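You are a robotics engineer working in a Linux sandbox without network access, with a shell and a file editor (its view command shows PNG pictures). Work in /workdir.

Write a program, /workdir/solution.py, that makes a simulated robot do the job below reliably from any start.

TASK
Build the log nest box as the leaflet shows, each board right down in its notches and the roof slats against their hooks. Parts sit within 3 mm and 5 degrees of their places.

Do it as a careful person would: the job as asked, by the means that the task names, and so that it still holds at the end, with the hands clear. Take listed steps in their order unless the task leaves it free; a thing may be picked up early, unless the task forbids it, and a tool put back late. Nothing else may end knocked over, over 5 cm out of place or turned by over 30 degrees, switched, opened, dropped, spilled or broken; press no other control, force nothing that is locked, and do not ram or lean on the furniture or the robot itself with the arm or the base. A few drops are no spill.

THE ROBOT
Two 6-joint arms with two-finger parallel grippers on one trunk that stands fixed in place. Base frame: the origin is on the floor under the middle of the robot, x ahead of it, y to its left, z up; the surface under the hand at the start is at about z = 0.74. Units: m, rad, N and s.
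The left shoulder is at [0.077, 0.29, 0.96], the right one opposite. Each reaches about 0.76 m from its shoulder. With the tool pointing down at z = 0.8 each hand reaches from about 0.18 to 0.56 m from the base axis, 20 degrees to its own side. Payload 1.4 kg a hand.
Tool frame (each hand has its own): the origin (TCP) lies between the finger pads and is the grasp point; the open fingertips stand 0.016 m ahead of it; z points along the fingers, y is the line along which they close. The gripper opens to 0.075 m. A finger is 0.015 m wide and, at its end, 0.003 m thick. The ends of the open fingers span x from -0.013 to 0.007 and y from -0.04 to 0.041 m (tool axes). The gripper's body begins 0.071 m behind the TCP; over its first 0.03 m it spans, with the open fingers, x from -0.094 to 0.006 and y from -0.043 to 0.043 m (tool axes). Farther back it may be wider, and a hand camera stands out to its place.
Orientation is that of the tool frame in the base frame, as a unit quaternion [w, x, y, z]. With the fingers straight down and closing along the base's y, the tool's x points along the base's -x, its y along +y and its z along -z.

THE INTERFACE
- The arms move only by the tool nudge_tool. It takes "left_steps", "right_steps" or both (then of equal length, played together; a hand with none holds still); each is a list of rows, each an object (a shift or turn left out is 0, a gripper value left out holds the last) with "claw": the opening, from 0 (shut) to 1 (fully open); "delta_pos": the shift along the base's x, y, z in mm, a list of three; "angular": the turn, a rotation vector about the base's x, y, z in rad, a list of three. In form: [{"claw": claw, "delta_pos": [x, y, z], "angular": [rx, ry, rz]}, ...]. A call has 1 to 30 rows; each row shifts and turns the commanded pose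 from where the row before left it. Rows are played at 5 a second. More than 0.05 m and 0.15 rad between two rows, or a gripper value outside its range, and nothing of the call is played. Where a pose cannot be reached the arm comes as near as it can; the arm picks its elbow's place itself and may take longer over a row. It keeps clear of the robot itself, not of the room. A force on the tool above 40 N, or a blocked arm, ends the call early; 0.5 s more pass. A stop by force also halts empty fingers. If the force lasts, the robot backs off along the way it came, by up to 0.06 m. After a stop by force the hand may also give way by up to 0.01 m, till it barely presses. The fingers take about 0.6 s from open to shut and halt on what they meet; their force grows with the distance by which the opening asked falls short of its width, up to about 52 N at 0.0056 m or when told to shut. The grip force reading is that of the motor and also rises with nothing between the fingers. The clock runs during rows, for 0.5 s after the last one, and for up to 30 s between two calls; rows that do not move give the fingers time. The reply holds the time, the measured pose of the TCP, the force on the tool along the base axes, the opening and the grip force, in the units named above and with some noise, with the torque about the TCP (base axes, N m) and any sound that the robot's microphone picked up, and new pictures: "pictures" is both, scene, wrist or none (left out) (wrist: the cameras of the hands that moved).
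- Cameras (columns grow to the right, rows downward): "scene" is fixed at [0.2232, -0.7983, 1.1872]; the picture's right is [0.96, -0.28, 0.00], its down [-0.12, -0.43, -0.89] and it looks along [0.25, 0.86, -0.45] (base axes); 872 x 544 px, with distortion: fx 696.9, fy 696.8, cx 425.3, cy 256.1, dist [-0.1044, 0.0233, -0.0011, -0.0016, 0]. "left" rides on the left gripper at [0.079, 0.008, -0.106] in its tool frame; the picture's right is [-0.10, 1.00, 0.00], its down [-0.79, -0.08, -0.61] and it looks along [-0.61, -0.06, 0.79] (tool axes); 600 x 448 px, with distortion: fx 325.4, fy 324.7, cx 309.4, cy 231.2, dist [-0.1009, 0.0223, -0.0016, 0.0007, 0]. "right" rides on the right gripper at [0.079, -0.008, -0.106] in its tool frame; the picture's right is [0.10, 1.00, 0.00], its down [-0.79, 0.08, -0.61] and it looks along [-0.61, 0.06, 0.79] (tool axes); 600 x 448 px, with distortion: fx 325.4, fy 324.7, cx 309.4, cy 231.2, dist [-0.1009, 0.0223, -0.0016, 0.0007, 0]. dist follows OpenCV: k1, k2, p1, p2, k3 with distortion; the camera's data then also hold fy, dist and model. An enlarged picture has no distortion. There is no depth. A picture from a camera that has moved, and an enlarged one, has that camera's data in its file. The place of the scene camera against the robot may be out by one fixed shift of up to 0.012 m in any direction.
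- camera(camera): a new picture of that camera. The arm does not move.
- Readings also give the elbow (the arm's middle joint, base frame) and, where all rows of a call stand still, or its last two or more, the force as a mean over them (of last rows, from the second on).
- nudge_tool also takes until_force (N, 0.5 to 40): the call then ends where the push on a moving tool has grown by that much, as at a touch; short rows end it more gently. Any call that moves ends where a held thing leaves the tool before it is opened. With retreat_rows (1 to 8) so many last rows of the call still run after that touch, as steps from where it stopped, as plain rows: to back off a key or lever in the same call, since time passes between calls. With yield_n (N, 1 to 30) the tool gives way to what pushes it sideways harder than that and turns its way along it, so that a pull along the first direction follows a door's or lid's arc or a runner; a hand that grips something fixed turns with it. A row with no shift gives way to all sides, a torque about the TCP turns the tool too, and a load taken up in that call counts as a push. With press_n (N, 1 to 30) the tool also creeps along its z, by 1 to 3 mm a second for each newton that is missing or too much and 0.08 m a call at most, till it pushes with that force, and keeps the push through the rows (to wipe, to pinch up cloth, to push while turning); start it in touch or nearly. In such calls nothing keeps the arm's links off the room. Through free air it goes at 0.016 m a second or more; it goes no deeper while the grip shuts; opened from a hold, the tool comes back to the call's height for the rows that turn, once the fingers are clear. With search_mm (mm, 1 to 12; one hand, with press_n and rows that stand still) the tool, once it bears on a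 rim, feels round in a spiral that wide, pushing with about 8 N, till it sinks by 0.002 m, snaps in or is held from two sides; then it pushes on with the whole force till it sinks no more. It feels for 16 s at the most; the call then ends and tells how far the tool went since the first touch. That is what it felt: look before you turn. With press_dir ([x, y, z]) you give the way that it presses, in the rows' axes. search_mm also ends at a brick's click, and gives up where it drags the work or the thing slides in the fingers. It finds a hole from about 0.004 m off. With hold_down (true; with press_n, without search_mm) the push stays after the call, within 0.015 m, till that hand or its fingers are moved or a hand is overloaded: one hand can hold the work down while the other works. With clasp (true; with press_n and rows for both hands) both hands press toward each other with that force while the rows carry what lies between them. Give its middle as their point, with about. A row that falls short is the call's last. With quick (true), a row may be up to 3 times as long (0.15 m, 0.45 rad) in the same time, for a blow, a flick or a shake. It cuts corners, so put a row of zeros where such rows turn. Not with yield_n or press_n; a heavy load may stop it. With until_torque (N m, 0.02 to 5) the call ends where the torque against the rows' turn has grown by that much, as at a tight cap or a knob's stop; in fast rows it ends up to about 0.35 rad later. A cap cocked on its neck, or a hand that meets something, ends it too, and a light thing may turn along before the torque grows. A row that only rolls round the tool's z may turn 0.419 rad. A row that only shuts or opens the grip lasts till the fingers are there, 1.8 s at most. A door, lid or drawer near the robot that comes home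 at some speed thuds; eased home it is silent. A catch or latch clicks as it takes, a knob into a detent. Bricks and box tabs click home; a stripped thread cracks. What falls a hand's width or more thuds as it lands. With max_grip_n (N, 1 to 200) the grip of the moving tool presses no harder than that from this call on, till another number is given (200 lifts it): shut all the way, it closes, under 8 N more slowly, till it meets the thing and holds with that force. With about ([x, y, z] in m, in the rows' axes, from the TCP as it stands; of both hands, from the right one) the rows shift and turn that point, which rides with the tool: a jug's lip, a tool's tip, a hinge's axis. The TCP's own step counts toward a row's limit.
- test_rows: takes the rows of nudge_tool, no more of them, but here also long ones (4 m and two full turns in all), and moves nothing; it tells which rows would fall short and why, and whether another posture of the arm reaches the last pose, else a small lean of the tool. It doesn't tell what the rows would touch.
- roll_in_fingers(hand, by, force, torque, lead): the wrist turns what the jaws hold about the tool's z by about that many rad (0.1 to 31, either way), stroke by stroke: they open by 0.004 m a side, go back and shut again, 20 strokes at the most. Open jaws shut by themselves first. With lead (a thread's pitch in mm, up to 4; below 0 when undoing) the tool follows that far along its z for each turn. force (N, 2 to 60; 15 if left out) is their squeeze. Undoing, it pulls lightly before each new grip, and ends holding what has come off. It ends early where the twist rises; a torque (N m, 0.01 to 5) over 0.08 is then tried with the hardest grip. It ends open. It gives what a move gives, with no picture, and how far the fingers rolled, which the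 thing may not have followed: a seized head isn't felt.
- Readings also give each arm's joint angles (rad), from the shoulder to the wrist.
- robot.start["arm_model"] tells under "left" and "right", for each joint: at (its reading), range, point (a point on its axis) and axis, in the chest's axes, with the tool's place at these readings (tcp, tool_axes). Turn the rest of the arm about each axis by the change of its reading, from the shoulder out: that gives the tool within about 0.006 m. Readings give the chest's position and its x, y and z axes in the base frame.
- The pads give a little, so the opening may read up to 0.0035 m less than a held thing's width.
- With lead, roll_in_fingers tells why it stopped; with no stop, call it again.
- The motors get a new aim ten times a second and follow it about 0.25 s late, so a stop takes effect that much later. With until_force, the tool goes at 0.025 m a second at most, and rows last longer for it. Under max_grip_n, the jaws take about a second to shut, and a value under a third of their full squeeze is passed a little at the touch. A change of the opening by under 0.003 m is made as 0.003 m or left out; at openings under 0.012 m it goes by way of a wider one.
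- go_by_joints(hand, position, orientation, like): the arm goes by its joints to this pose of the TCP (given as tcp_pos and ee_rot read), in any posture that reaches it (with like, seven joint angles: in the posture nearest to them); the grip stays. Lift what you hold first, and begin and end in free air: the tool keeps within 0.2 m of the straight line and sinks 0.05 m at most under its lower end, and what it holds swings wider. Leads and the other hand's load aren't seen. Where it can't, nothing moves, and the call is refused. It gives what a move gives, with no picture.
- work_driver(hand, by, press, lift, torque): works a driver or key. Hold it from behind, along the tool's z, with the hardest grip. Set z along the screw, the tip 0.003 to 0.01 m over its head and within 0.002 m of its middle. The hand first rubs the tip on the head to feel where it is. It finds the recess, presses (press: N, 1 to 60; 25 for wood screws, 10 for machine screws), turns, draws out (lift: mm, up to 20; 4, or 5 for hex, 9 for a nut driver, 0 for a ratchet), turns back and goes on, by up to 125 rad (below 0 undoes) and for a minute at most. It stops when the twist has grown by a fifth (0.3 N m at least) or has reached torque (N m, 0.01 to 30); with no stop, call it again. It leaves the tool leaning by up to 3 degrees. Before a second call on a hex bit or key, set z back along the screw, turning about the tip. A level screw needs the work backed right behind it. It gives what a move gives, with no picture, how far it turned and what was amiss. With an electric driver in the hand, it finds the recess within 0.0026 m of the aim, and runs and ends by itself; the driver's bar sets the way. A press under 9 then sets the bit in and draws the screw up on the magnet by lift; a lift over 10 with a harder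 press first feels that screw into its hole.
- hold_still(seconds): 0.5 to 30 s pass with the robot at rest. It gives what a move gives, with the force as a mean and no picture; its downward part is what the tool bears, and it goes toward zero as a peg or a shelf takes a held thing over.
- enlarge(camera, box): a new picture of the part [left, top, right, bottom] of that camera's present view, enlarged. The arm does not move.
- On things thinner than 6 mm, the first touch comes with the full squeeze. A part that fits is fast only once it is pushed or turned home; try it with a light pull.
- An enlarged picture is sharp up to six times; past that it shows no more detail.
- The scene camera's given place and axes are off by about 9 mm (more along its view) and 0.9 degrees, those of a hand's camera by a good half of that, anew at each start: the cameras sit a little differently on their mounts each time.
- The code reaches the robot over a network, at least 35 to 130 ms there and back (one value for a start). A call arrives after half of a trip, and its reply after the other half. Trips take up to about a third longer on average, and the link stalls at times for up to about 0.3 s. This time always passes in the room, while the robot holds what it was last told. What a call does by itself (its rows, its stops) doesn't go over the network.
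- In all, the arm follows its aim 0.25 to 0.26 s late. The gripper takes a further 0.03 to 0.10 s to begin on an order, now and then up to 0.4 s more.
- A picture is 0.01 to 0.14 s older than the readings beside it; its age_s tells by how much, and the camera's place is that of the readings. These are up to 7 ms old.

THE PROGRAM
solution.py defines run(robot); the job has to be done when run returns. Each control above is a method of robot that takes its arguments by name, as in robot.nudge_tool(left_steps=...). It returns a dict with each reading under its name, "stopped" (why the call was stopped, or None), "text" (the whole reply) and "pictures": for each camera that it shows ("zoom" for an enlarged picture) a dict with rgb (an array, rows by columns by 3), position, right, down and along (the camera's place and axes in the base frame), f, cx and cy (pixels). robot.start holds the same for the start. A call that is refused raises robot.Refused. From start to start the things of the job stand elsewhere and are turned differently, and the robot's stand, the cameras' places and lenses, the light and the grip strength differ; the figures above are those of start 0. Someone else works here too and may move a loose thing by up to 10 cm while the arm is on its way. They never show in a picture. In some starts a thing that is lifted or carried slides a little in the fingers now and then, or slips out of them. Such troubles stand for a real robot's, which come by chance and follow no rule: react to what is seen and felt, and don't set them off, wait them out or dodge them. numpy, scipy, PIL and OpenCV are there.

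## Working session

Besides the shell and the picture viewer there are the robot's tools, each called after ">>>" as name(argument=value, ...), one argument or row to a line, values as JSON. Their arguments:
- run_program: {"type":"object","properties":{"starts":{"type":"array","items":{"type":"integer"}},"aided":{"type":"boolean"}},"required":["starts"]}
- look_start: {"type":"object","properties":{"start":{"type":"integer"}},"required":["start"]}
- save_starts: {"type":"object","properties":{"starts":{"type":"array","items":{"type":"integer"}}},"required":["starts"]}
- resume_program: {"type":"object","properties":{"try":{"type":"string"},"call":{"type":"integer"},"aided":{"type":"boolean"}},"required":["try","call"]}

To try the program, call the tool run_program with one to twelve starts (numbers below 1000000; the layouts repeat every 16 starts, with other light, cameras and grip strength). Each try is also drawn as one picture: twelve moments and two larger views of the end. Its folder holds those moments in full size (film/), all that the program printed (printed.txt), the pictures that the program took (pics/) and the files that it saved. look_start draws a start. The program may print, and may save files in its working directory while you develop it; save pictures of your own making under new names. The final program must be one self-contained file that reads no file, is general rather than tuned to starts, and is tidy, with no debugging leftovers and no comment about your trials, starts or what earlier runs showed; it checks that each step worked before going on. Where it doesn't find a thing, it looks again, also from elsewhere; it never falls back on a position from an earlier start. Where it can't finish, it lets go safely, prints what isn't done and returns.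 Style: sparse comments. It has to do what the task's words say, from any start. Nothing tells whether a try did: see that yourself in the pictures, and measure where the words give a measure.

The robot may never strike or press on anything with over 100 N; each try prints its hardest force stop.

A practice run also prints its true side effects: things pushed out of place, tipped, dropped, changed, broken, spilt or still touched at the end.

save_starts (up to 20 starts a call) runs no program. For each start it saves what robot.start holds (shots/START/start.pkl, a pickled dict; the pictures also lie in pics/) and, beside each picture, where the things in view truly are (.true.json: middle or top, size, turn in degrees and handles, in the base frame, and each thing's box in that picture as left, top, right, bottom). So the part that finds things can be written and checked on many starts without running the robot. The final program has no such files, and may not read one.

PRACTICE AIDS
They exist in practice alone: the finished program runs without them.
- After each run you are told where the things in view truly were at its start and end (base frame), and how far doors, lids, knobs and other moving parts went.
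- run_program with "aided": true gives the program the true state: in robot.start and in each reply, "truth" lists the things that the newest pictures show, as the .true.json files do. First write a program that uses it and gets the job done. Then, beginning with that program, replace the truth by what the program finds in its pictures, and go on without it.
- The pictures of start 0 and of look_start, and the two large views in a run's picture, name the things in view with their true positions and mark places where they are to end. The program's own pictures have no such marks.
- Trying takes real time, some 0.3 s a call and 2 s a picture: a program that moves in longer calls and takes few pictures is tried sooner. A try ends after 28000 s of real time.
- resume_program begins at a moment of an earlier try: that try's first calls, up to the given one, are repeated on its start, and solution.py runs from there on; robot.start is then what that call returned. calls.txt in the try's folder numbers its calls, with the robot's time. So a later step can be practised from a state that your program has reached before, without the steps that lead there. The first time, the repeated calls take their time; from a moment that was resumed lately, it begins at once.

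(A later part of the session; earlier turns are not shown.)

View /workdir/tmp/scene0.png

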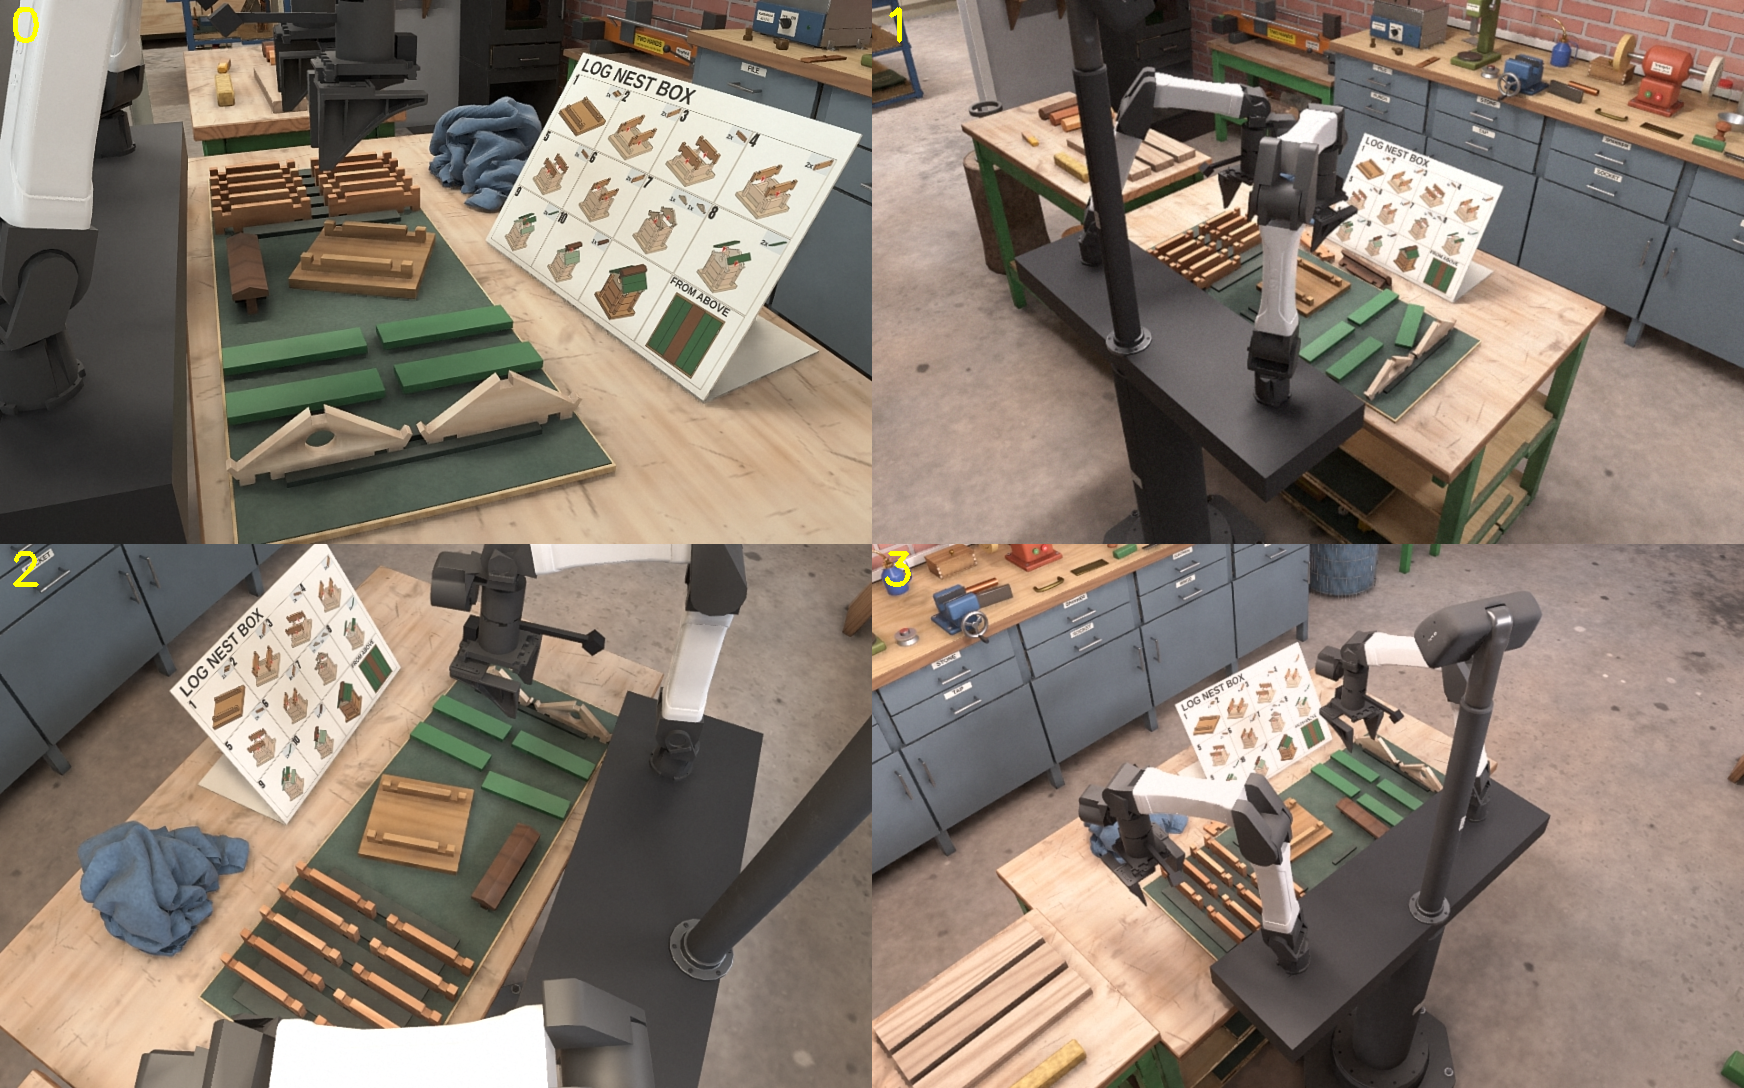

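View /workdir/tmp/scene1.png

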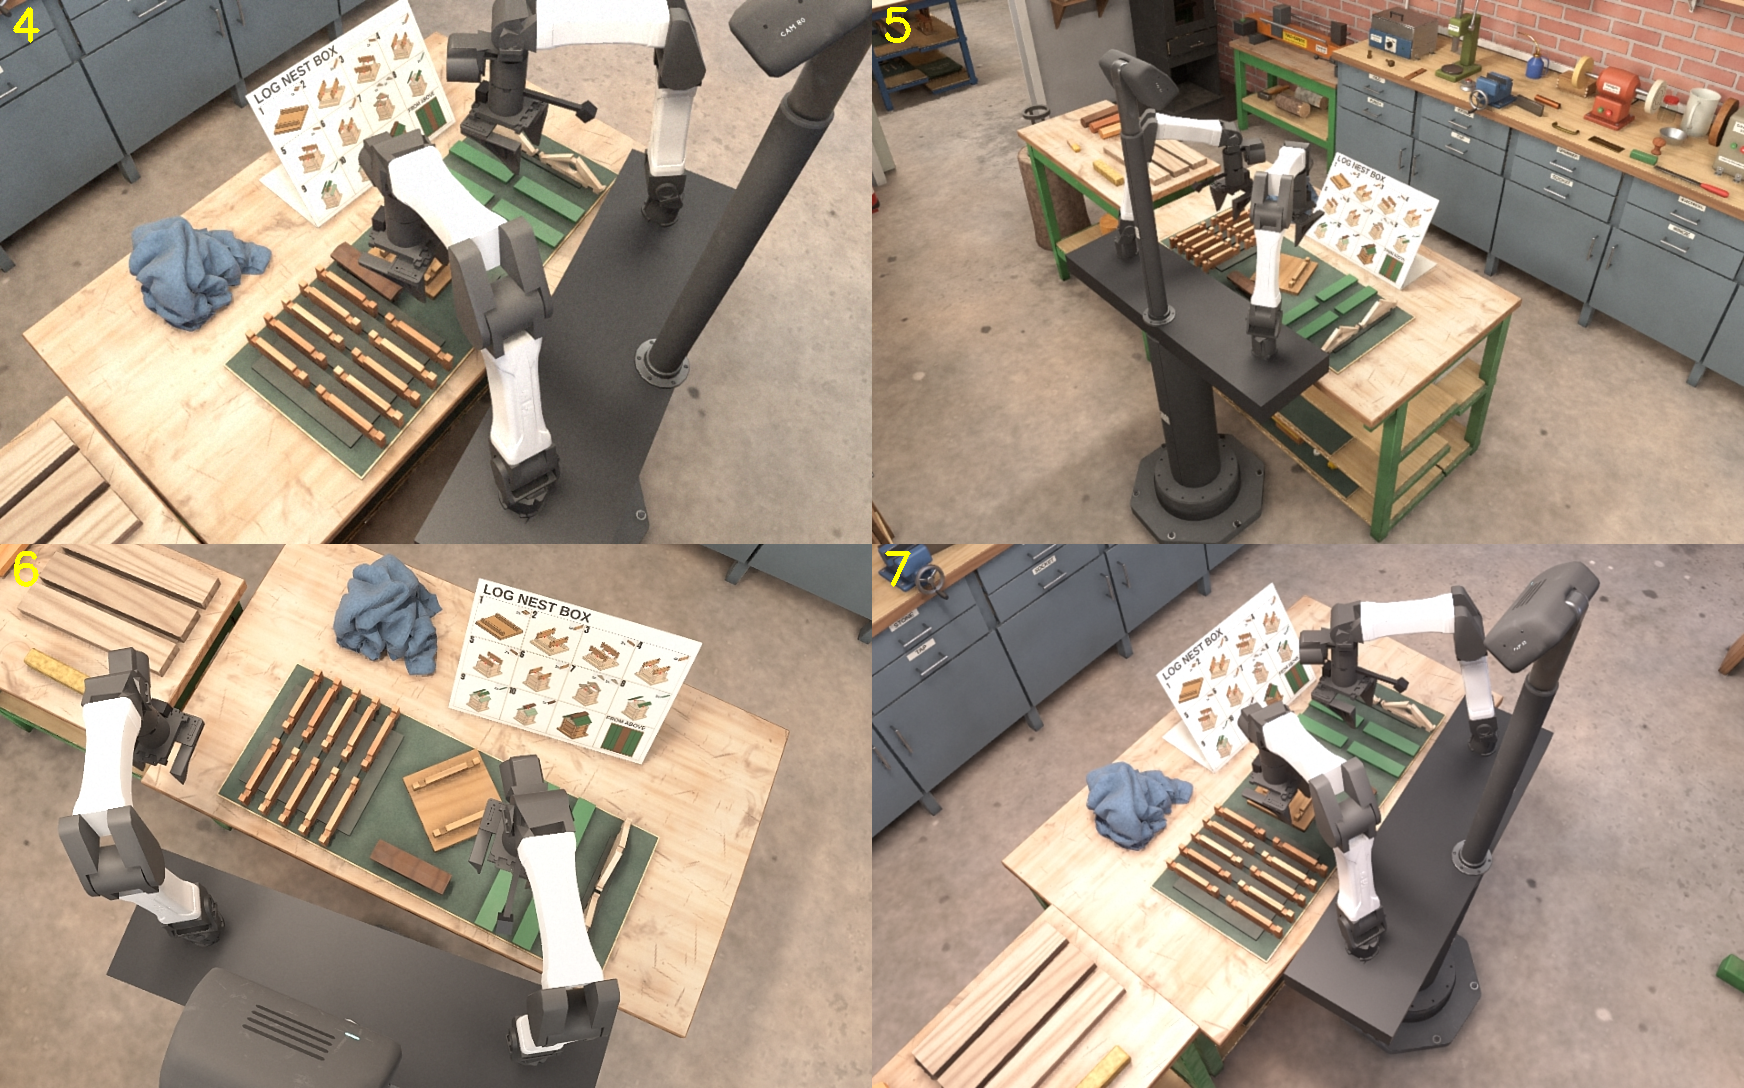

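View /workdir/tmp/scene2.png

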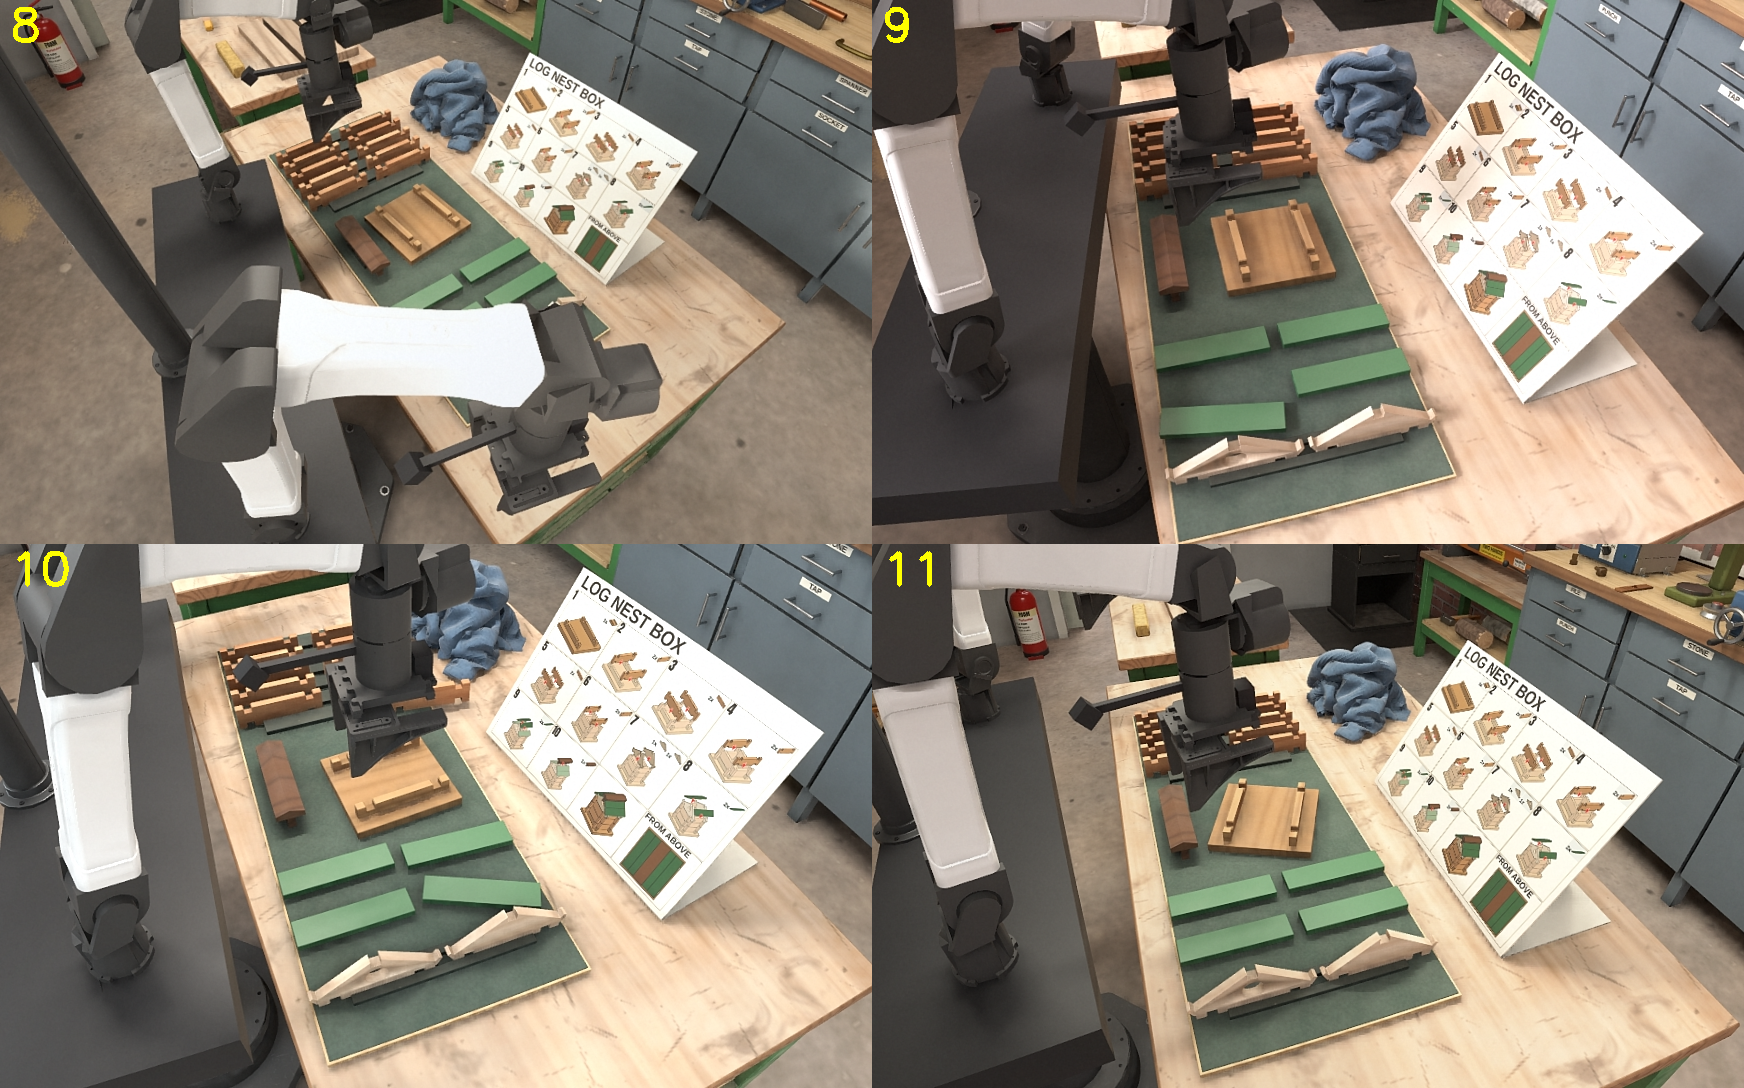

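View /workdir/tmp/scene3.png

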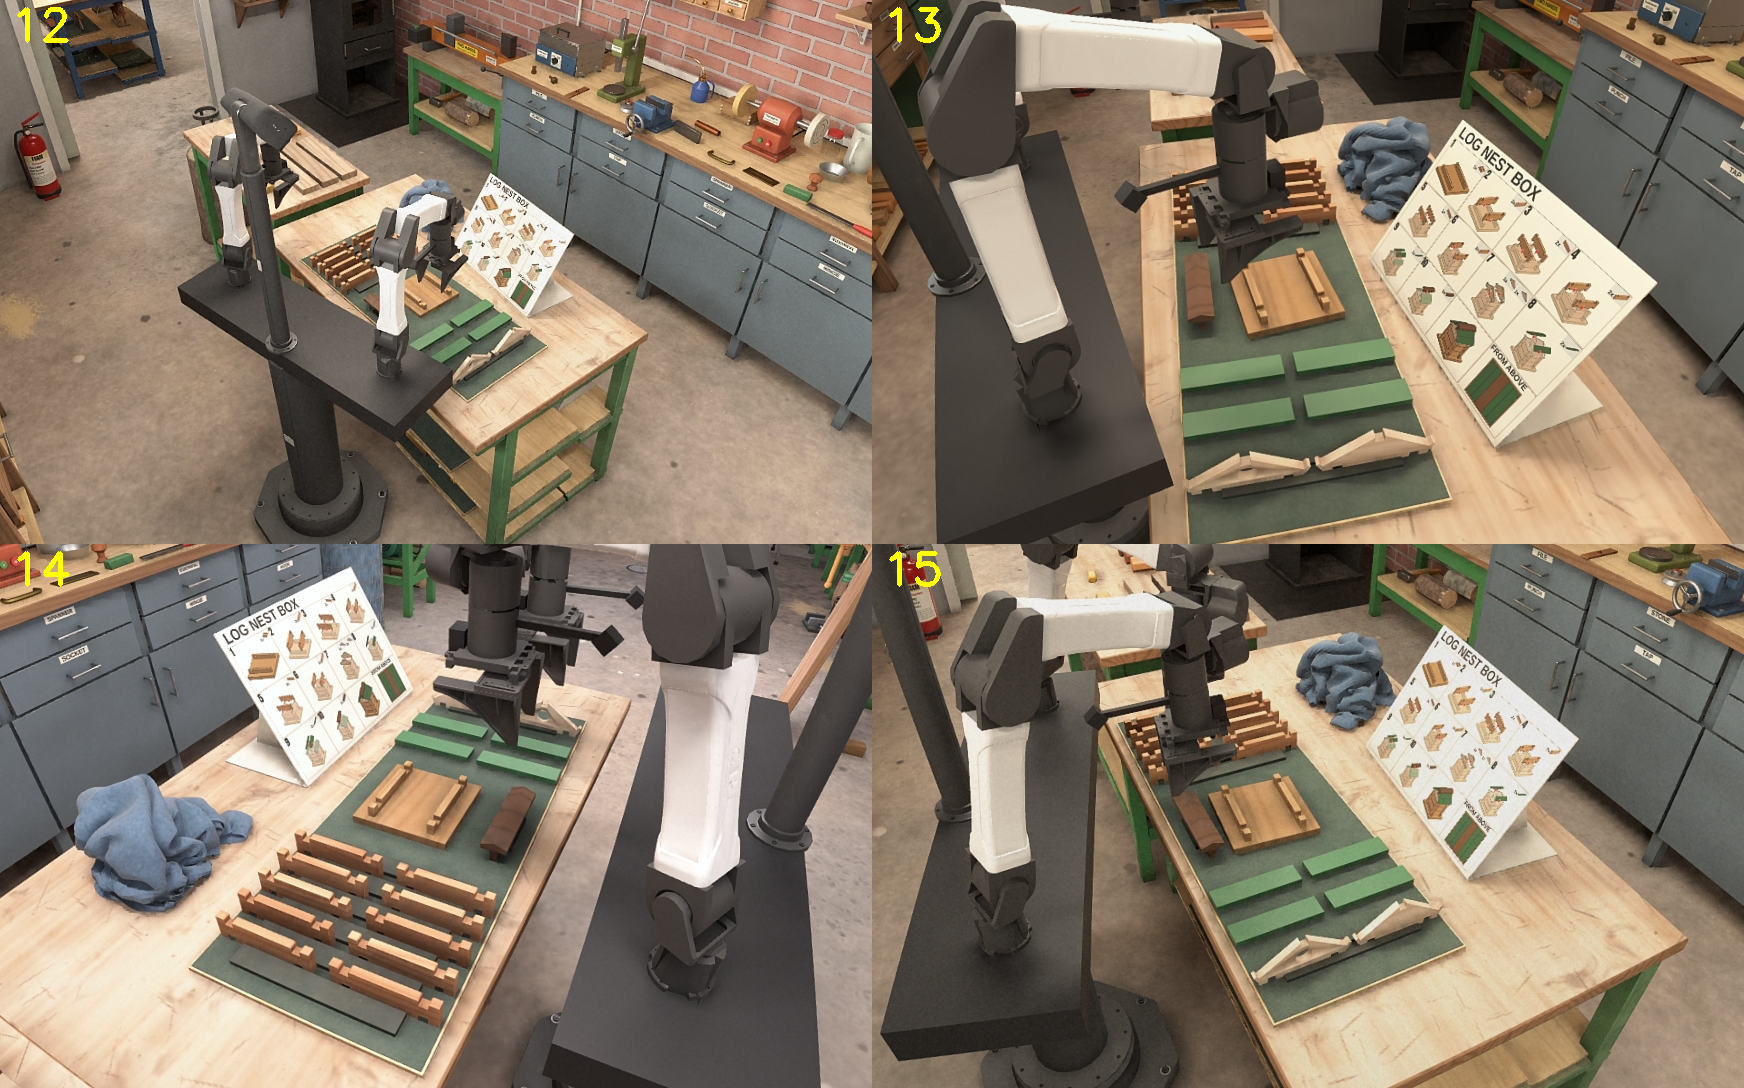

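```bash
cd /workdir; cat > tmp/list.py <<'E'
import pickle,cv2,numpy as np,json
for i in range(16):
    T={}
    for c in ('scene','left','right'):
        for t in json.load(open(f'shots/{i}/pics/000_{c}.true.json'))['things']:
            T[(t['name'],tuple(t.get('centre',t.get('top',[]))))]=t
    print('==',i,len(T))
    g=[t for t in T.values() if 'gable' in t['name']]
    y0=np.radians(g[0]['yaw']); R=np.array([[np.cos(y0),np.sin(y0)],[-np.sin(y0),np.cos(y0)]])
    o=np.array([t for t in g if 'entr' in t['name']][0]['centre'][:2])
    print('  origin',o,g[0]['yaw'])
    s=''
    for k in sorted(T):
        t=T[k]
        q=R@(np.array(t['centre'][:2])-o)
        if 'wall' in k[0] and abs(t['yaw']-g[0]['yaw'])<1 and t['tilt']==0 and (abs(q[0]+.002)<.003 or abs(q[0]-.17)<.003): s+='(%d,%d)'%(q[0]*1000,q[1]*1000);continue
        print('    ',k,np.round(q*1000),t['yaw']-g[0]['yaw'],t['tilt'],t.get('foot_top_z'))
    print('   ',s)
E
python3 tmp/list.py
cat > solution.py <<'E'
import numpy as np
from PIL import Image
def run(robot):
    for n,b in enumerate([[540,60,700,160],[640,100,850,231],[490,130,650,230],[590,170,780,290],[490,190,650,290],[580,250,760,380],[280,205,445,308],[215,225,360,320],[220,390,420,500],[400,360,600,460],[205,150,330,240],[305,140,430,225]]):
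        r=robot.enlarge(camera='scene',box=b)
        p=r['pictures']['zoom']
        print({k:v for k,v in p.items() if k!='rgb'},p['rgb'].shape)
    print([m for m in dir(robot) if not m.startswith('_')])
    print(robot.start.get('truth'))
E
```

```text
== 0 16
  origin [ 0.272 -0.329] 0.0
     ('entrance gable', (0.272, -0.329, 0.781)) [0. 0.] 0.0 0 [0.75, 0.813]
     ('green roof slat', (0.271, -0.239, 0.757)) [-1. 90.] -90.0 0 [0.75, 0.764]
     ('green roof slat', (0.271, -0.159, 0.757)) [ -1. 170.] -90.0 0 [0.75, 0.764]
     ('green roof slat', (0.441, -0.16, 0.757)) [169. 169.] -90.0 0 [0.75, 0.764]
     ('nest box floor', (0.393, 0.032, 0.767)) [121. 361.] -26.0 0 [0.75, 0.785]
     ('plain gable', (0.44, -0.33, 0.781)) [168.  -1.] 0.0 0 [0.75, 0.813]
    (-2,520)(-2,565)(-2,610)(-2,655)(-2,700)(169,519)(169,564)(169,609)(169,654)(169,699)
== 1 16
  origin [ 0.331 -0.363] 3.0
     ('entrance gable', (0.331, -0.363, 0.781)) [0. 0.] 0.0 0 [0.75, 0.813]
     ('green roof slat', (0.321, -0.193, 0.757)) [ -1. 170.] -90.0 0 [0.75, 0.764]
     ('green roof slat', (0.325, -0.273, 0.757)) [-1. 90.] -90.0 0 [0.75, 0.764]
     ('green roof slat', (0.491, -0.184, 0.757)) [169. 170.] -90.0 0 [0.75, 0.764]
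     ('nest box floor', (0.432, -0.012, 0.767)) [119. 345.] -90.0 0 [0.75, 0.785]
     ('notched wall board', (0.587, 0.104, 0.752)) [280. 453.] 73.0 98 [0.74, 0.763]
     ('plain gable', (0.499, -0.354, 0.781)) [168.   0.] 0.0 0 [0.75, 0.813]
    (-2,700)(-1,654)(-2,609)(-2,564)(-1,519)(169,700)(169,655)(170,609)(169,564)
== 2 16
  origin [ 0.238 -0.409] -8.0
     ('entrance gable', (0.238, -0.409, 0.781)) [0. 0.] 0.0 0 [0.75, 0.813]
     ('green roof slat', (0.25, -0.32, 0.757)) [-1. 90.] -90.0 0 [0.75, 0.764]
     ('green roof slat', (0.268, -0.216, 0.757)) [  3. 195.] -84.0 0 [0.75, 0.764]
     ('green roof slat', (0.43, -0.265, 0.757)) [170. 169.] -90.0 0 [0.75, 0.764]
     ('nest box floor', (0.418, -0.092, 0.767)) [134. 339.] -161.0 0 [0.75, 0.785]
     ('notched wall board', (0.318, 0.15, 0.77)) [  1. 565.] 0.0 0 [0.75, 0.79]
     ('notched wall board', (0.324, 0.195, 0.77)) [  1. 610.] 0.0 0 [0.75, 0.79]
     ('notched wall board', (0.331, 0.239, 0.77)) [  2. 655.] 0.0 0 [0.75, 0.79]
     ('notched wall board', (0.337, 0.284, 0.77)) [  2. 700.] 0.0 0 [0.75, 0.79]
     ('notched wall board', (0.482, 0.081, 0.77)) [173. 519.] 0.0 0 [0.75, 0.79]
     ('notched wall board', (0.488, 0.126, 0.77)) [173. 565.] 0.0 0 [0.75, 0.79]
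     ('notched wall board', (0.495, 0.17, 0.77)) [174. 609.] 0.0 0 [0.75, 0.79]
     ('notched wall board', (0.501, 0.215, 0.77)) [174. 655.] 0.0 0 [0.75, 0.79]
     ('notched wall board', (0.508, 0.259, 0.77)) [174. 699.] 0.0 0 [0.75, 0.79]
     ('plain gable', (0.404, -0.433, 0.781)) [168.  -1.] 0.0 0 [0.75, 0.813]
    (0,520)
== 3 16
  origin [ 0.273 -0.387] 2.0
     ('entrance gable', (0.273, -0.387, 0.781)) [0. 0.] 0.0 0 [0.75, 0.813]
     ('green roof slat', (0.268, -0.217, 0.757)) [  1. 170.] -90.0 0 [0.75, 0.764]
     ('green roof slat', (0.27, -0.297, 0.757)) [ 0. 90.] -90.0 0 [0.75, 0.764]
     ('green roof slat', (0.438, -0.212, 0.757)) [171. 169.] -90.0 0 [0.75, 0.764]
     ('nest box floor', (0.39, 0.011, 0.767)) [131. 394.] -94.0 0 [0.75, 0.785]
     ('notched wall board', (0.252, 0.313, 0.77)) [  3. 700.] 0.0 0 [0.75, 0.79]
     ('notched wall board', (0.253, 0.268, 0.77)) [  3. 655.] 0.0 0 [0.75, 0.79]
     ('notched wall board', (0.254, 0.223, 0.77)) [  2. 610.] 0.0 0 [0.75, 0.79]
     ('notched wall board', (0.255, 0.178, 0.77)) [  2. 565.] 0.0 0 [0.75, 0.79]
     ('notched wall board', (0.257, 0.133, 0.77)) [  2. 520.] 0.0 0 [0.75, 0.79]
     ('notched wall board', (0.424, 0.318, 0.77)) [176. 699.] 0.0 0 [0.75, 0.79]
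     ('notched wall board', (0.425, 0.273, 0.77)) [175. 654.] 0.0 0 [0.75, 0.79]
     ('notched wall board', (0.426, 0.228, 0.77)) [174. 609.] 0.0 0 [0.75, 0.79]
     ('notched wall board', (0.427, 0.183, 0.77)) [174. 564.] 0.0 0 [0.75, 0.79]
     ('notched wall board', (0.541, 0.08, 0.746)) [284. 457.] -87.0 90 [0.74, 0.752]
     ('plain gable', (0.441, -0.382, 0.781)) [168.  -1.] 0.0 0 [0.75, 0.813]
    
== 4 16
  origin [ 0.264 -0.397] -9.0
     ('entrance gable', (0.264, -0.397, 0.781)) [0. 0.] 0.0 0 [0.75, 0.813]
     ('green roof slat', (0.277, -0.308, 0.757)) [-1. 90.] -90.0 0 [0.75, 0.764]
     ('green roof slat', (0.289, -0.229, 0.757)) [ -2. 170.] -90.0 0 [0.75, 0.764]
     ('green roof slat', (0.457, -0.255, 0.757)) [168. 170.] -90.0 0 [0.75, 0.764]
     ('nest box floor', (0.434, -0.074, 0.767)) [117. 346.] -90.0 0 [0.75, 0.785]
     ('notched wall board', (0.347, 0.161, 0.77)) [ -5. 564.] 0.0 0 [0.75, 0.79]
     ('notched wall board', (0.354, 0.206, 0.77)) [ -5. 610.] 0.0 0 [0.75, 0.79]
     ('notched wall board', (0.361, 0.25, 0.77)) [ -5. 654.] 0.0 0 [0.75, 0.79]
     ('notched wall board', (0.368, 0.295, 0.77)) [ -6. 700.] 0.0 0 [0.75, 0.79]
     ('notched wall board', (0.524, 0.18, 0.77)) [167. 611.] 0.0 0 [0.75, 0.79]
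     ('notched wall board', (0.531, 0.225, 0.77)) [166. 656.] 0.0 0 [0.75, 0.79]
     ('notched wall board', (0.538, 0.269, 0.77)) [166. 701.] 0.0 0 [0.75, 0.79]
     ('plain gable', (0.431, -0.423, 0.781)) [169.   0.] 0.0 0 [0.75, 0.813]
    (-4,519)(167,520)(167,566)
== 5 16
  origin [ 0.293 -0.355] -3.0
     ('entrance gable', (0.293, -0.355, 0.781)) [0. 0.] 0.0 0 [0.75, 0.813]
     ('green roof slat', (0.296, -0.265, 0.757)) [-2. 90.] -90.0 0 [0.75, 0.764]
     ('green roof slat', (0.3, -0.185, 0.757)) [ -2. 170.] -90.0 0 [0.75, 0.764]
     ('green roof slat', (0.47, -0.193, 0.757)) [168. 171.] -90.0 0 [0.75, 0.764]
     ('nest box floor', (0.413, -0.022, 0.767)) [102. 339.] -157.0 0 [0.75, 0.785]
     ('plain gable', (0.461, -0.363, 0.781)) [168.   1.] 0.0 0 [0.75, 0.813]
    (-4,520)(-4,565)(-3,610)(-4,654)(-4,699)(167,520)(167,565)(167,610)(167,655)(167,700)
== 6 16
  origin [ 0.29  -0.349] -7.0
     ('entrance gable', (0.29, -0.349, 0.781)) [0. 0.] 0.0 0 [0.75, 0.813]
     ('green roof slat', (0.301, -0.26, 0.757)) [ 0. 90.] -90.0 0 [0.75, 0.764]
     ('green roof slat', (0.311, -0.181, 0.757)) [  0. 169.] -90.0 0 [0.75, 0.764]
     ('green roof slat', (0.48, -0.203, 0.757)) [171. 168.] -90.0 0 [0.75, 0.764]
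     ('nest box floor', (0.46, -0.041, 0.767)) [131. 326.] -41.0 0 [0.75, 0.785]
     ('notched wall board', (0.356, 0.166, 0.77)) [  3. 519.] 0.0 0 [0.75, 0.79]
     ('notched wall board', (0.362, 0.211, 0.77)) [  3. 565.] 0.0 0 [0.75, 0.79]
     ('notched wall board', (0.368, 0.256, 0.77)) [  4. 610.] 0.0 0 [0.75, 0.79]
     ('notched wall board', (0.374, 0.3, 0.77)) [  4. 654.] 0.0 0 [0.75, 0.79]
     ('notched wall board', (0.38, 0.345, 0.77)) [  5. 700.] 0.0 0 [0.75, 0.79]
     ('notched wall board', (0.527, 0.144, 0.77)) [175. 518.] 0.0 0 [0.75, 0.79]
     ('notched wall board', (0.533, 0.189, 0.77)) [176. 564.] 0.0 0 [0.75, 0.79]
     ('notched wall board', (0.538, 0.233, 0.77)) [175. 608.] 0.0 0 [0.75, 0.79]
     ('notched wall board', (0.544, 0.278, 0.77)) [176. 653.] 0.0 0 [0.75, 0.79]
     ('notched wall board', (0.55, 0.323, 0.77)) [176. 699.] 0.0 0 [0.75, 0.79]
     ('plain gable', (0.457, -0.371, 0.781)) [168.  -1.] 0.0 0 [0.75, 0.813]
    
== 7 16
  origin [ 0.282 -0.367] -2.0
     ('entrance gable', (0.282, -0.367, 0.781)) [0. 0.] 0.0 0 [0.75, 0.813]
     ('green roof slat', (0.284, -0.277, 0.757)) [-1. 90.] -90.0 0 [0.75, 0.764]
     ('green roof slat', (0.287, -0.197, 0.757)) [ -1. 170.] -90.0 0 [0.75, 0.764]
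     ('green roof slat', (0.457, -0.204, 0.757)) [169. 169.] -90.0 0 [0.75, 0.764]
     ('nest box floor', (0.414, 0.0, 0.767)) [119. 371.] 93.0 0 [0.75, 0.785]
     ('plain gable', (0.45, -0.373, 0.781)) [168.  -0.] 0.0 0 [0.75, 0.813]
    (-1,520)(0,565)(0,610)(0,655)(0,700)(170,519)(171,564)(171,609)(171,654)(171,699)
== 8 16
  origin [ 0.414 -0.14 ] 13.0
     ('entrance gable', (0.414, -0.14, 0.781)) [0. 0.] 0.0 0 [0.75, 0.813]
     ('green roof slat', (0.376, 0.026, 0.757)) [  0. 170.] -90.0 0 [0.75, 0.764]
     ('green roof slat', (0.393, -0.052, 0.757)) [-1. 90.] -90.0 0 [0.75, 0.764]
     ('green roof slat', (0.541, 0.063, 0.757)) [169. 169.] -90.0 0 [0.75, 0.764]
     ('nest box floor', (0.433, 0.222, 0.767)) [100. 348.] 96.0 0 [0.75, 0.785]
     ('notched wall board', (0.258, 0.543, 0.77)) [  2. 701.] 0.0 0 [0.75, 0.79]
     ('plain gable', (0.578, -0.103, 0.781)) [168.  -1.] 0.0 0 [0.75, 0.813]
    (0,655)(0,610)(0,565)(0,520)(172,700)(172,654)(172,609)(172,564)(172,519)
== 9 16
  origin [ 0.336 -0.385] 6.0
     ('entrance gable', (0.336, -0.385, 0.781)) [0. 0.] 0.0 0 [0.75, 0.813]
     ('green roof slat', (0.316, -0.216, 0.757)) [ -2. 170.] -90.0 0 [0.75, 0.764]
     ('green roof slat', (0.324, -0.326, 0.757)) [-6. 60.] -100.0 0 [0.75, 0.764]
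     ('green roof slat', (0.485, -0.197, 0.757)) [168. 171.] -90.0 0 [0.75, 0.764]
     ('nest box floor', (0.416, -0.029, 0.767)) [117. 346.] -90.0 0 [0.75, 0.785]
     ('notched wall board', (0.256, 0.311, 0.77)) [ -7. 701.] 0.0 0 [0.75, 0.79]
     ('notched wall board', (0.261, 0.266, 0.77)) [ -7. 655.] 0.0 0 [0.75, 0.79]
     ('notched wall board', (0.266, 0.221, 0.77)) [ -6. 610.] 0.0 0 [0.75, 0.79]
     ('notched wall board', (0.271, 0.176, 0.77)) [ -6. 565.] 0.0 0 [0.75, 0.79]
     ('notched wall board', (0.276, 0.132, 0.77)) [ -6. 520.] 0.0 0 [0.75, 0.79]
     ('notched wall board', (0.427, 0.33, 0.77)) [165. 702.] 0.0 0 [0.75, 0.79]
     ('notched wall board', (0.432, 0.285, 0.77)) [166. 656.] 0.0 0 [0.75, 0.79]
     ('notched wall board', (0.437, 0.24, 0.77)) [166. 611.] 0.0 0 [0.75, 0.79]
     ('notched wall board', (0.442, 0.195, 0.77)) [166. 566.] 0.0 0 [0.75, 0.79]
     ('notched wall board', (0.447, 0.151, 0.77)) [166. 521.] 0.0 0 [0.75, 0.79]
     ('plain gable', (0.503, -0.366, 0.781)) [168.   1.] 0.0 0 [0.75, 0.813]
    
== 10 16
  origin [ 0.314 -0.366] 1.0
     ('entrance gable', (0.314, -0.366, 0.781)) [0. 0.] 0.0 0 [0.75, 0.813]
     ('green roof slat', (0.311, -0.196, 0.757)) [ -0. 170.] -90.0 0 [0.75, 0.764]
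     ('green roof slat', (0.312, -0.276, 0.757)) [-0. 90.] -90.0 0 [0.75, 0.764]
     ('green roof slat', (0.479, -0.209, 0.757)) [168. 154.] -94.0 0 [0.75, 0.764]
     ('nest box floor', (0.43, -0.06, 0.767)) [121. 304.] 4.0 0 [0.75, 0.785]
     ('notched wall board', (0.305, 0.334, 0.77)) [  3. 700.] 0.0 0 [0.75, 0.79]
     ('notched wall board', (0.306, 0.244, 0.77)) [  3. 610.] 0.0 0 [0.75, 0.79]
     ('notched wall board', (0.306, 0.289, 0.77)) [  3. 655.] 0.0 0 [0.75, 0.79]
     ('notched wall board', (0.307, 0.154, 0.77)) [  2. 520.] 0.0 0 [0.75, 0.79]
     ('notched wall board', (0.307, 0.199, 0.77)) [  3. 565.] 0.0 0 [0.75, 0.79]
     ('notched wall board', (0.477, 0.336, 0.77)) [175. 699.] 0.0 0 [0.75, 0.79]
     ('notched wall board', (0.478, 0.246, 0.77)) [175. 609.] 0.0 0 [0.75, 0.79]
     ('notched wall board', (0.478, 0.291, 0.77)) [175. 654.] 0.0 0 [0.75, 0.79]
     ('notched wall board', (0.479, 0.201, 0.77)) [175. 564.] 0.0 0 [0.75, 0.79]
     ('notched wall board', (0.553, 0.101, 0.77)) [247. 463.] -7.0 0 [0.75, 0.79]
     ('plain gable', (0.482, -0.364, 0.781)) [168.  -1.] 0.0 0 [0.75, 0.813]
    
== 11 16
  origin [ 0.331 -0.397] -7.0
     ('entrance gable', (0.331, -0.397, 0.781)) [0. 0.] 0.0 0 [0.75, 0.813]
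     ('green roof slat', (0.341, -0.308, 0.757)) [-1. 90.] -90.0 0 [0.75, 0.764]
     ('green roof slat', (0.35, -0.228, 0.757)) [ -2. 170.] -90.0 0 [0.75, 0.764]
     ('green roof slat', (0.519, -0.249, 0.757)) [169. 170.] -90.0 0 [0.75, 0.764]
     ('nest box floor', (0.476, -0.09, 0.767)) [107. 322.] -114.0 0 [0.75, 0.785]
     ('plain gable', (0.498, -0.417, 0.781)) [168.   1.] 0.0 0 [0.75, 0.813]
    (-3,519)(-2,564)(-3,610)(-2,654)(-3,699)(168,519)(169,564)(168,610)(168,655)(168,699)
== 12 16
  origin [ 0.269 -0.42 ] -11.0
     ('entrance gable', (0.269, -0.42, 0.781)) [0. 0.] 0.0 0 [0.75, 0.813]
     ('green roof slat', (0.286, -0.331, 0.757)) [-0. 91.] -90.0 0 [0.75, 0.764]
     ('green roof slat', (0.302, -0.253, 0.757)) [  1. 170.] -90.0 0 [0.75, 0.764]
     ('green roof slat', (0.468, -0.287, 0.757)) [170. 169.] -90.0 0 [0.75, 0.764]
     ('nest box floor', (0.454, -0.105, 0.767)) [121. 345.] -90.0 0 [0.75, 0.785]
     ('notched wall board', (0.37, 0.09, 0.77)) [  2. 520.] 0.0 0 [0.75, 0.79]
     ('notched wall board', (0.379, 0.134, 0.77)) [  2. 565.] 0.0 0 [0.75, 0.79]
     ('notched wall board', (0.388, 0.178, 0.77)) [  3. 610.] 0.0 0 [0.75, 0.79]
     ('notched wall board', (0.397, 0.223, 0.77)) [  3. 656.] 0.0 0 [0.75, 0.79]
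     ('notched wall board', (0.406, 0.267, 0.77)) [  3. 701.] 0.0 0 [0.75, 0.79]
     ('notched wall board', (0.539, 0.056, 0.77)) [174. 519.] 0.0 0 [0.75, 0.79]
     ('notched wall board', (0.548, 0.1, 0.77)) [175. 564.] 0.0 0 [0.75, 0.79]
     ('notched wall board', (0.557, 0.144, 0.77)) [175. 609.] 0.0 0 [0.75, 0.79]
     ('notched wall board', (0.565, 0.189, 0.77)) [174. 654.] 0.0 0 [0.75, 0.79]
     ('notched wall board', (0.574, 0.233, 0.77)) [175. 699.] 0.0 0 [0.75, 0.79]
     ('plain gable', (0.434, -0.453, 0.781)) [168.  -1.] 0.0 0 [0.75, 0.813]
    
== 13 16
  origin [ 0.251 -0.444] -15.0
     ('entrance gable', (0.251, -0.444, 0.781)) [0. 0.] 0.0 0 [0.75, 0.813]
     ('green roof slat', (0.273, -0.357, 0.757)) [-1. 90.] -90.0 0 [0.75, 0.764]
     ('green roof slat', (0.295, -0.28, 0.757)) [  0. 170.] -90.0 0 [0.75, 0.764]
     ('green roof slat', (0.459, -0.324, 0.757)) [170. 170.] -90.0 0 [0.75, 0.764]
     ('nest box floor', (0.437, -0.154, 0.767)) [105. 328.] 96.0 0 [0.75, 0.785]
     ('plain gable', (0.413, -0.488, 0.781)) [168.  -1.] 0.0 0 [0.75, 0.813]
    (0,519)(0,565)(0,609)(0,655)(0,700)(171,519)(171,564)(172,609)(172,653)(172,699)
== 14 16
  origin [ 0.369 -0.3  ] 1.0
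     ('entrance gable', (0.369, -0.3, 0.781)) [0. 0.] 0.0 0 [0.75, 0.813]
     ('green roof slat', (0.367, -0.13, 0.757)) [  1. 170.] -90.0 0 [0.75, 0.764]
     ('green roof slat', (0.368, -0.21, 0.757)) [ 1. 90.] -90.0 0 [0.75, 0.764]
     ('green roof slat', (0.537, -0.128, 0.757)) [171. 169.] -90.0 0 [0.75, 0.764]
     ('nest box floor', (0.485, 0.046, 0.767)) [122. 344.] -90.0 0 [0.75, 0.785]
     ('notched wall board', (0.361, 0.355, 0.77)) [  3. 655.] 0.0 0 [0.75, 0.79]
     ('notched wall board', (0.361, 0.4, 0.77)) [  4. 700.] 0.0 0 [0.75, 0.79]
     ('notched wall board', (0.362, 0.22, 0.77)) [  2. 520.] 0.0 0 [0.75, 0.79]
     ('notched wall board', (0.362, 0.265, 0.77)) [  3. 565.] 0.0 0 [0.75, 0.79]
     ('notched wall board', (0.362, 0.31, 0.77)) [  4. 610.] 0.0 0 [0.75, 0.79]
     ('notched wall board', (0.533, 0.357, 0.77)) [175. 654.] 0.0 0 [0.75, 0.79]
     ('notched wall board', (0.533, 0.402, 0.77)) [176. 699.] 0.0 0 [0.75, 0.79]
     ('notched wall board', (0.534, 0.222, 0.77)) [174. 519.] 0.0 0 [0.75, 0.79]
     ('notched wall board', (0.534, 0.267, 0.77)) [175. 564.] 0.0 0 [0.75, 0.79]
     ('notched wall board', (0.534, 0.312, 0.77)) [176. 609.] 0.0 0 [0.75, 0.79]
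     ('plain gable', (0.537, -0.298, 0.781)) [168.  -1.] 0.0 0 [0.75, 0.813]
    
== 15 16
  origin [ 0.466 -0.335] 15.0
     ('entrance gable', (0.466, -0.335, 0.781)) [0. 0.] 0.0 0 [0.75, 0.813]
     ('green roof slat', (0.422, -0.171, 0.757)) [ -0. 170.] -90.0 0 [0.75, 0.764]
     ('green roof slat', (0.442, -0.248, 0.757)) [-1. 90.] -90.0 0 [0.75, 0.764]
     ('green roof slat', (0.586, -0.127, 0.757)) [170. 170.] -90.0 0 [0.75, 0.764]
     ('nest box floor', (0.462, 0.015, 0.767)) [ 87. 339.] 85.0 0 [0.75, 0.785]
     ('plain gable', (0.629, -0.292, 0.781)) [169.  -1.] 0.0 0 [0.75, 0.813]
    (0,699)(0,655)(0,609)(0,565)(0,519)(171,699)(172,654)(171,609)(172,564)(171,519)
```

>>> run_program(
  starts=[0],
  aided=true,
)

```text
start 0: the program ran to its end; ended at 1 s after 12 calls; force stops 0; side effects: none; picture: runs/003_start0/film.png
truly, at the start (base frame, m): nest box floor middle [0.393, 0.032, 0.767], turned -26.0 degrees; notched wall board middle [0.27, 0.191, 0.77], turned 0.0 degrees; notched wall board middle [0.442, 0.19, 0.77], turned 0.0 degrees; notched wall board middle [0.27, 0.236, 0.77], turned 0.0 degrees; notched wall board middle [0.442, 0.235, 0.77], turned 0.0 degrees; notched wall board middle [0.27, 0.281, 0.77], turned 0.0 degrees; notched wall board middle [0.442, 0.28, 0.77], turned 0.0 degrees; notched wall board middle [0.27, 0.326, 0.77], turned 0.0 degrees; notched wall board middle [0.442, 0.325, 0.77], turned 0.0 degrees; notched wall board middle [0.27, 0.371, 0.77], turned 0.0 degrees; notched wall board middle [0.442, 0.37, 0.77], turned 0.0 degrees; entrance gable middle [0.272, -0.329, 0.781], turned 0.0 degrees; plain gable middle [0.44, -0.33, 0.781], turned 0.0 degrees; green roof slat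 middle [0.271, -0.159, 0.757], turned -90.0 degrees; green roof slat middle [0.441, -0.16, 0.757], turned -90.0 degrees; green roof slat middle [0.271, -0.239, 0.757], turned -90.0 degrees
truly, at the end (base frame, m): nest box floor middle [0.393, 0.032, 0.767], turned -26.0 degrees; notched wall board middle [0.27, 0.191, 0.77], turned 0.0 degrees; notched wall board middle [0.442, 0.19, 0.77], turned 0.0 degrees; notched wall board middle [0.27, 0.236, 0.77], turned 0.0 degrees; notched wall board middle [0.442, 0.235, 0.77], turned 0.0 degrees; notched wall board middle [0.27, 0.281, 0.77], turned 0.0 degrees; notched wall board middle [0.442, 0.28, 0.77], turned 0.0 degrees; notched wall board middle [0.27, 0.326, 0.77], turned 0.0 degrees; notched wall board middle [0.442, 0.325, 0.77], turned 0.0 degrees; notched wall board middle [0.27, 0.371, 0.77], turned 0.0 degrees; notched wall board middle [0.442, 0.37, 0.77], turned 0.0 degrees; entrance gable middle [0.272, -0.329, 0.781], turned 0.0 degrees; plain gable middle [0.44, -0.33, 0.781], turned 0.0 degrees; green roof slat middle [0.271, -0.159, 0.757], turned -90.0 degrees; green roof slat middle [0.441, -0.16, 0.757], turned -90.0 degrees; green roof slat middle [0.271, -0.239, 0.757], turned -90.0 degrees
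]), 'down': array([-0.123 , -0.4294, -0.8947]), 'along': array([ 0.2464,  0.8601, -0.4467]), 'f': 4441.9, 'cx': 805.9, 'cy': 743.4, 'age_s': 0.115} (545, 872, 3)
['Refused', 'start']
[{'name': 'nest box floor', 'centre': [0.393, 0.032, 0.767], 'size': [0.164, 0.164, 0.035], 'yaw': -26.0, 'tilt': 0, 'foot_top_z': [0.75, 0.785]}, {'name': 'notched wall board', 'centre': [0.27, 0.191, 0.77], 'size': [0.144, 0.012, 0.04], 'yaw': 0.0, 'tilt': 0, 'foot_top_z': [0.75, 0.79]}, {'name': 'notched wall board', 'centre': [0.442, 0.19, 0.77], 'size': [0.144, 0.012, 0.04], 'yaw': 0.0, 'tilt': 0, 'foot_top_z': [0.75, 0.79]}, {'name': 'notched wall board', 'centre': [0.27, 0.236, 0.77], 'size': [0.144, 0.012, 0.04], 'yaw': 0.0, 'tilt': 0, 'foot_top_z': [0.75, 0.79]}, {'name': 'notched wall board', 'centre': [0.442, 0.235, 0.77], 'size': [0.144, 0.012, 0.04], 'yaw': 0.0, 'tilt': 0, 'foot_top_z': [0.75, 0.79]}, {'name': 'notched wall board', 'centre': [0.27, 0.281, 0.77], 'size': [0.144, 0.012, 0.04], 'yaw': 0.0, 'tilt': 0, 'foot_top_z': [0.75, 0.79]}, {'name': 'notched wall board', 'centre': [0.442, 0.28, 0.77], 'size': [0.144, 0.012, 0.04], 'yaw': 0.0, 'tilt': 0, 'foot_top_z': [0.75, 0.79]}, {'name': 'notched wall board', 'centre': [0.27, 0.326, 0.77], 'size': [0.144, 0.012, 0.04], 'yaw': 0.0, 'tilt': 0, 'foot_top_z': [0.75, 0.79]}, {'name': 'notched wall board', 'centre': [0.442, 0.325, 0.77], 'size': [0.144, 0.012, 0.04], 'yaw': 0.0, 'tilt': 0, 'foot_top_z': [0.75, 0.79]}, {'name': 'notched wall board', 'centre': [0.27, 0.371, 0.77], 'size': [0.144, 0.012, 0.04], 'yaw': 0.0, 'tilt': 0, 'foot_top_z': [0.75, 0.79]}, {'name': 'notched wall board', 'centre': [0.442, 0.37, 0.77], 'size': [0.144, 0.012, 0.04], 'yaw': 0.0, 'tilt': 0, 'foot_top_z': [0.75, 0.79]}, {'name': 'entrance gable', 'centre':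 [0.272, -0.329, 0.781], 'size': [0.161, 0.012, 0.063], 'yaw': 0.0, 'tilt': 0, 'foot_top_z': [0.75, 0.813]}, {'name': 'plain gable', 'centre': [0.44, -0.33, 0.781], 'size': [0.161, 0.012, 0.063], 'yaw': 0.0, 'tilt': 0, 'foot_top_z': [0.75, 0.813]}, {'name': 'green roof slat', 'centre': [0.271, -0.159, 0.757], 'size': [0.038, 0.152, 0.014], 'yaw': -90.0, 'tilt': 0, 'foot_top_z': [0.75, 0.764]}, {'name': 'green roof slat', 'centre': [0.441, -0.16, 0.757], 'size': [0.038, 0.152, 0.014], 'yaw': -90.0, 'tilt': 0, 'foot_top_z': [0.75, 0.764]}, {'name': 'green roof slat', 'centre': [0.271, -0.239, 0.757], 'size': [0.038, 0.152, 0.014], 'yaw': -90.0, 'tilt': 0, 'foot_top_z': [0.75, 0.764]}]
```

```bash
cd /workdir; ls runs/003_start0 runs/003_start0/pics; cat runs/003_start0/calls.txt; cat > tmp/m.py <<'E'
import sys,cv2,numpy as np
out=sys.argv[1]; nc=int(sys.argv[2]); fs=sys.argv[3:]
ims=[cv2.imread(f) for f in fs]
h=max(i.shape[0] for i in ims); w=max(i.shape[1] for i in ims)
nr=(len(ims)+nc-1)//nc
M=np.zeros((nr*h,nc*w,3),np.uint8)
for k,i in enumerate(ims):
    i=i.copy(); cv2.putText(i,fs[k].split('/')[-1][:-4],(5,18),0,.6,(0,255,255),2)
    M[k//nc*h:k//nc*h+i.shape[0],k%nc*w:k%nc*w+i.shape[1]]=i
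if M.shape[1]>1900: M=cv2.resize(M,None,fx=1900/M.shape[1],fy=1900/M.shape[1],interpolation=cv2.INTER_AREA)
cv2.imwrite(out,M)
E
python3 tmp/m.py tmp/a.png 2 $(ls runs/003_start0/pics/*zoom*.png | head -6); python3 tmp/m.py tmp/b.png 2 $(ls runs/003_start0/pics/*zoom*.png | tail -6)
```

```text
runs/003_start0:
calls.txt
film
film.png
pics
printed.txt
solution.py

runs/003_start0/pics:
000_left.json
000_left.png
000_right.json
000_right.png
000_scene.json
000_scene.png
001_zoom.json
001_zoom.png
002_zoom.json
002_zoom.png
003_zoom.json
003_zoom.png
004_zoom.json
004_zoom.png
005_zoom.json
005_zoom.png
006_zoom.json
006_zoom.png
007_zoom.json
007_zoom.png
008_zoom.json
008_zoom.png
009_zoom.json
009_zoom.png
010_zoom.json
010_zoom.png
011_zoom.json
011_zoom.png
012_zoom.json
012_zoom.png
1 0.1 s enlarge
2 0.1 s enlarge
3 0.2 s enlarge
4 0.3 s enlarge
5 0.3 s enlarge
6 0.4 s enlarge
7 0.5 s enlarge
8 0.5 s enlarge
9 0.6 s enlarge
10 0.7 s enlarge
11 0.7 s enlarge
12 0.8 s enlarge
```

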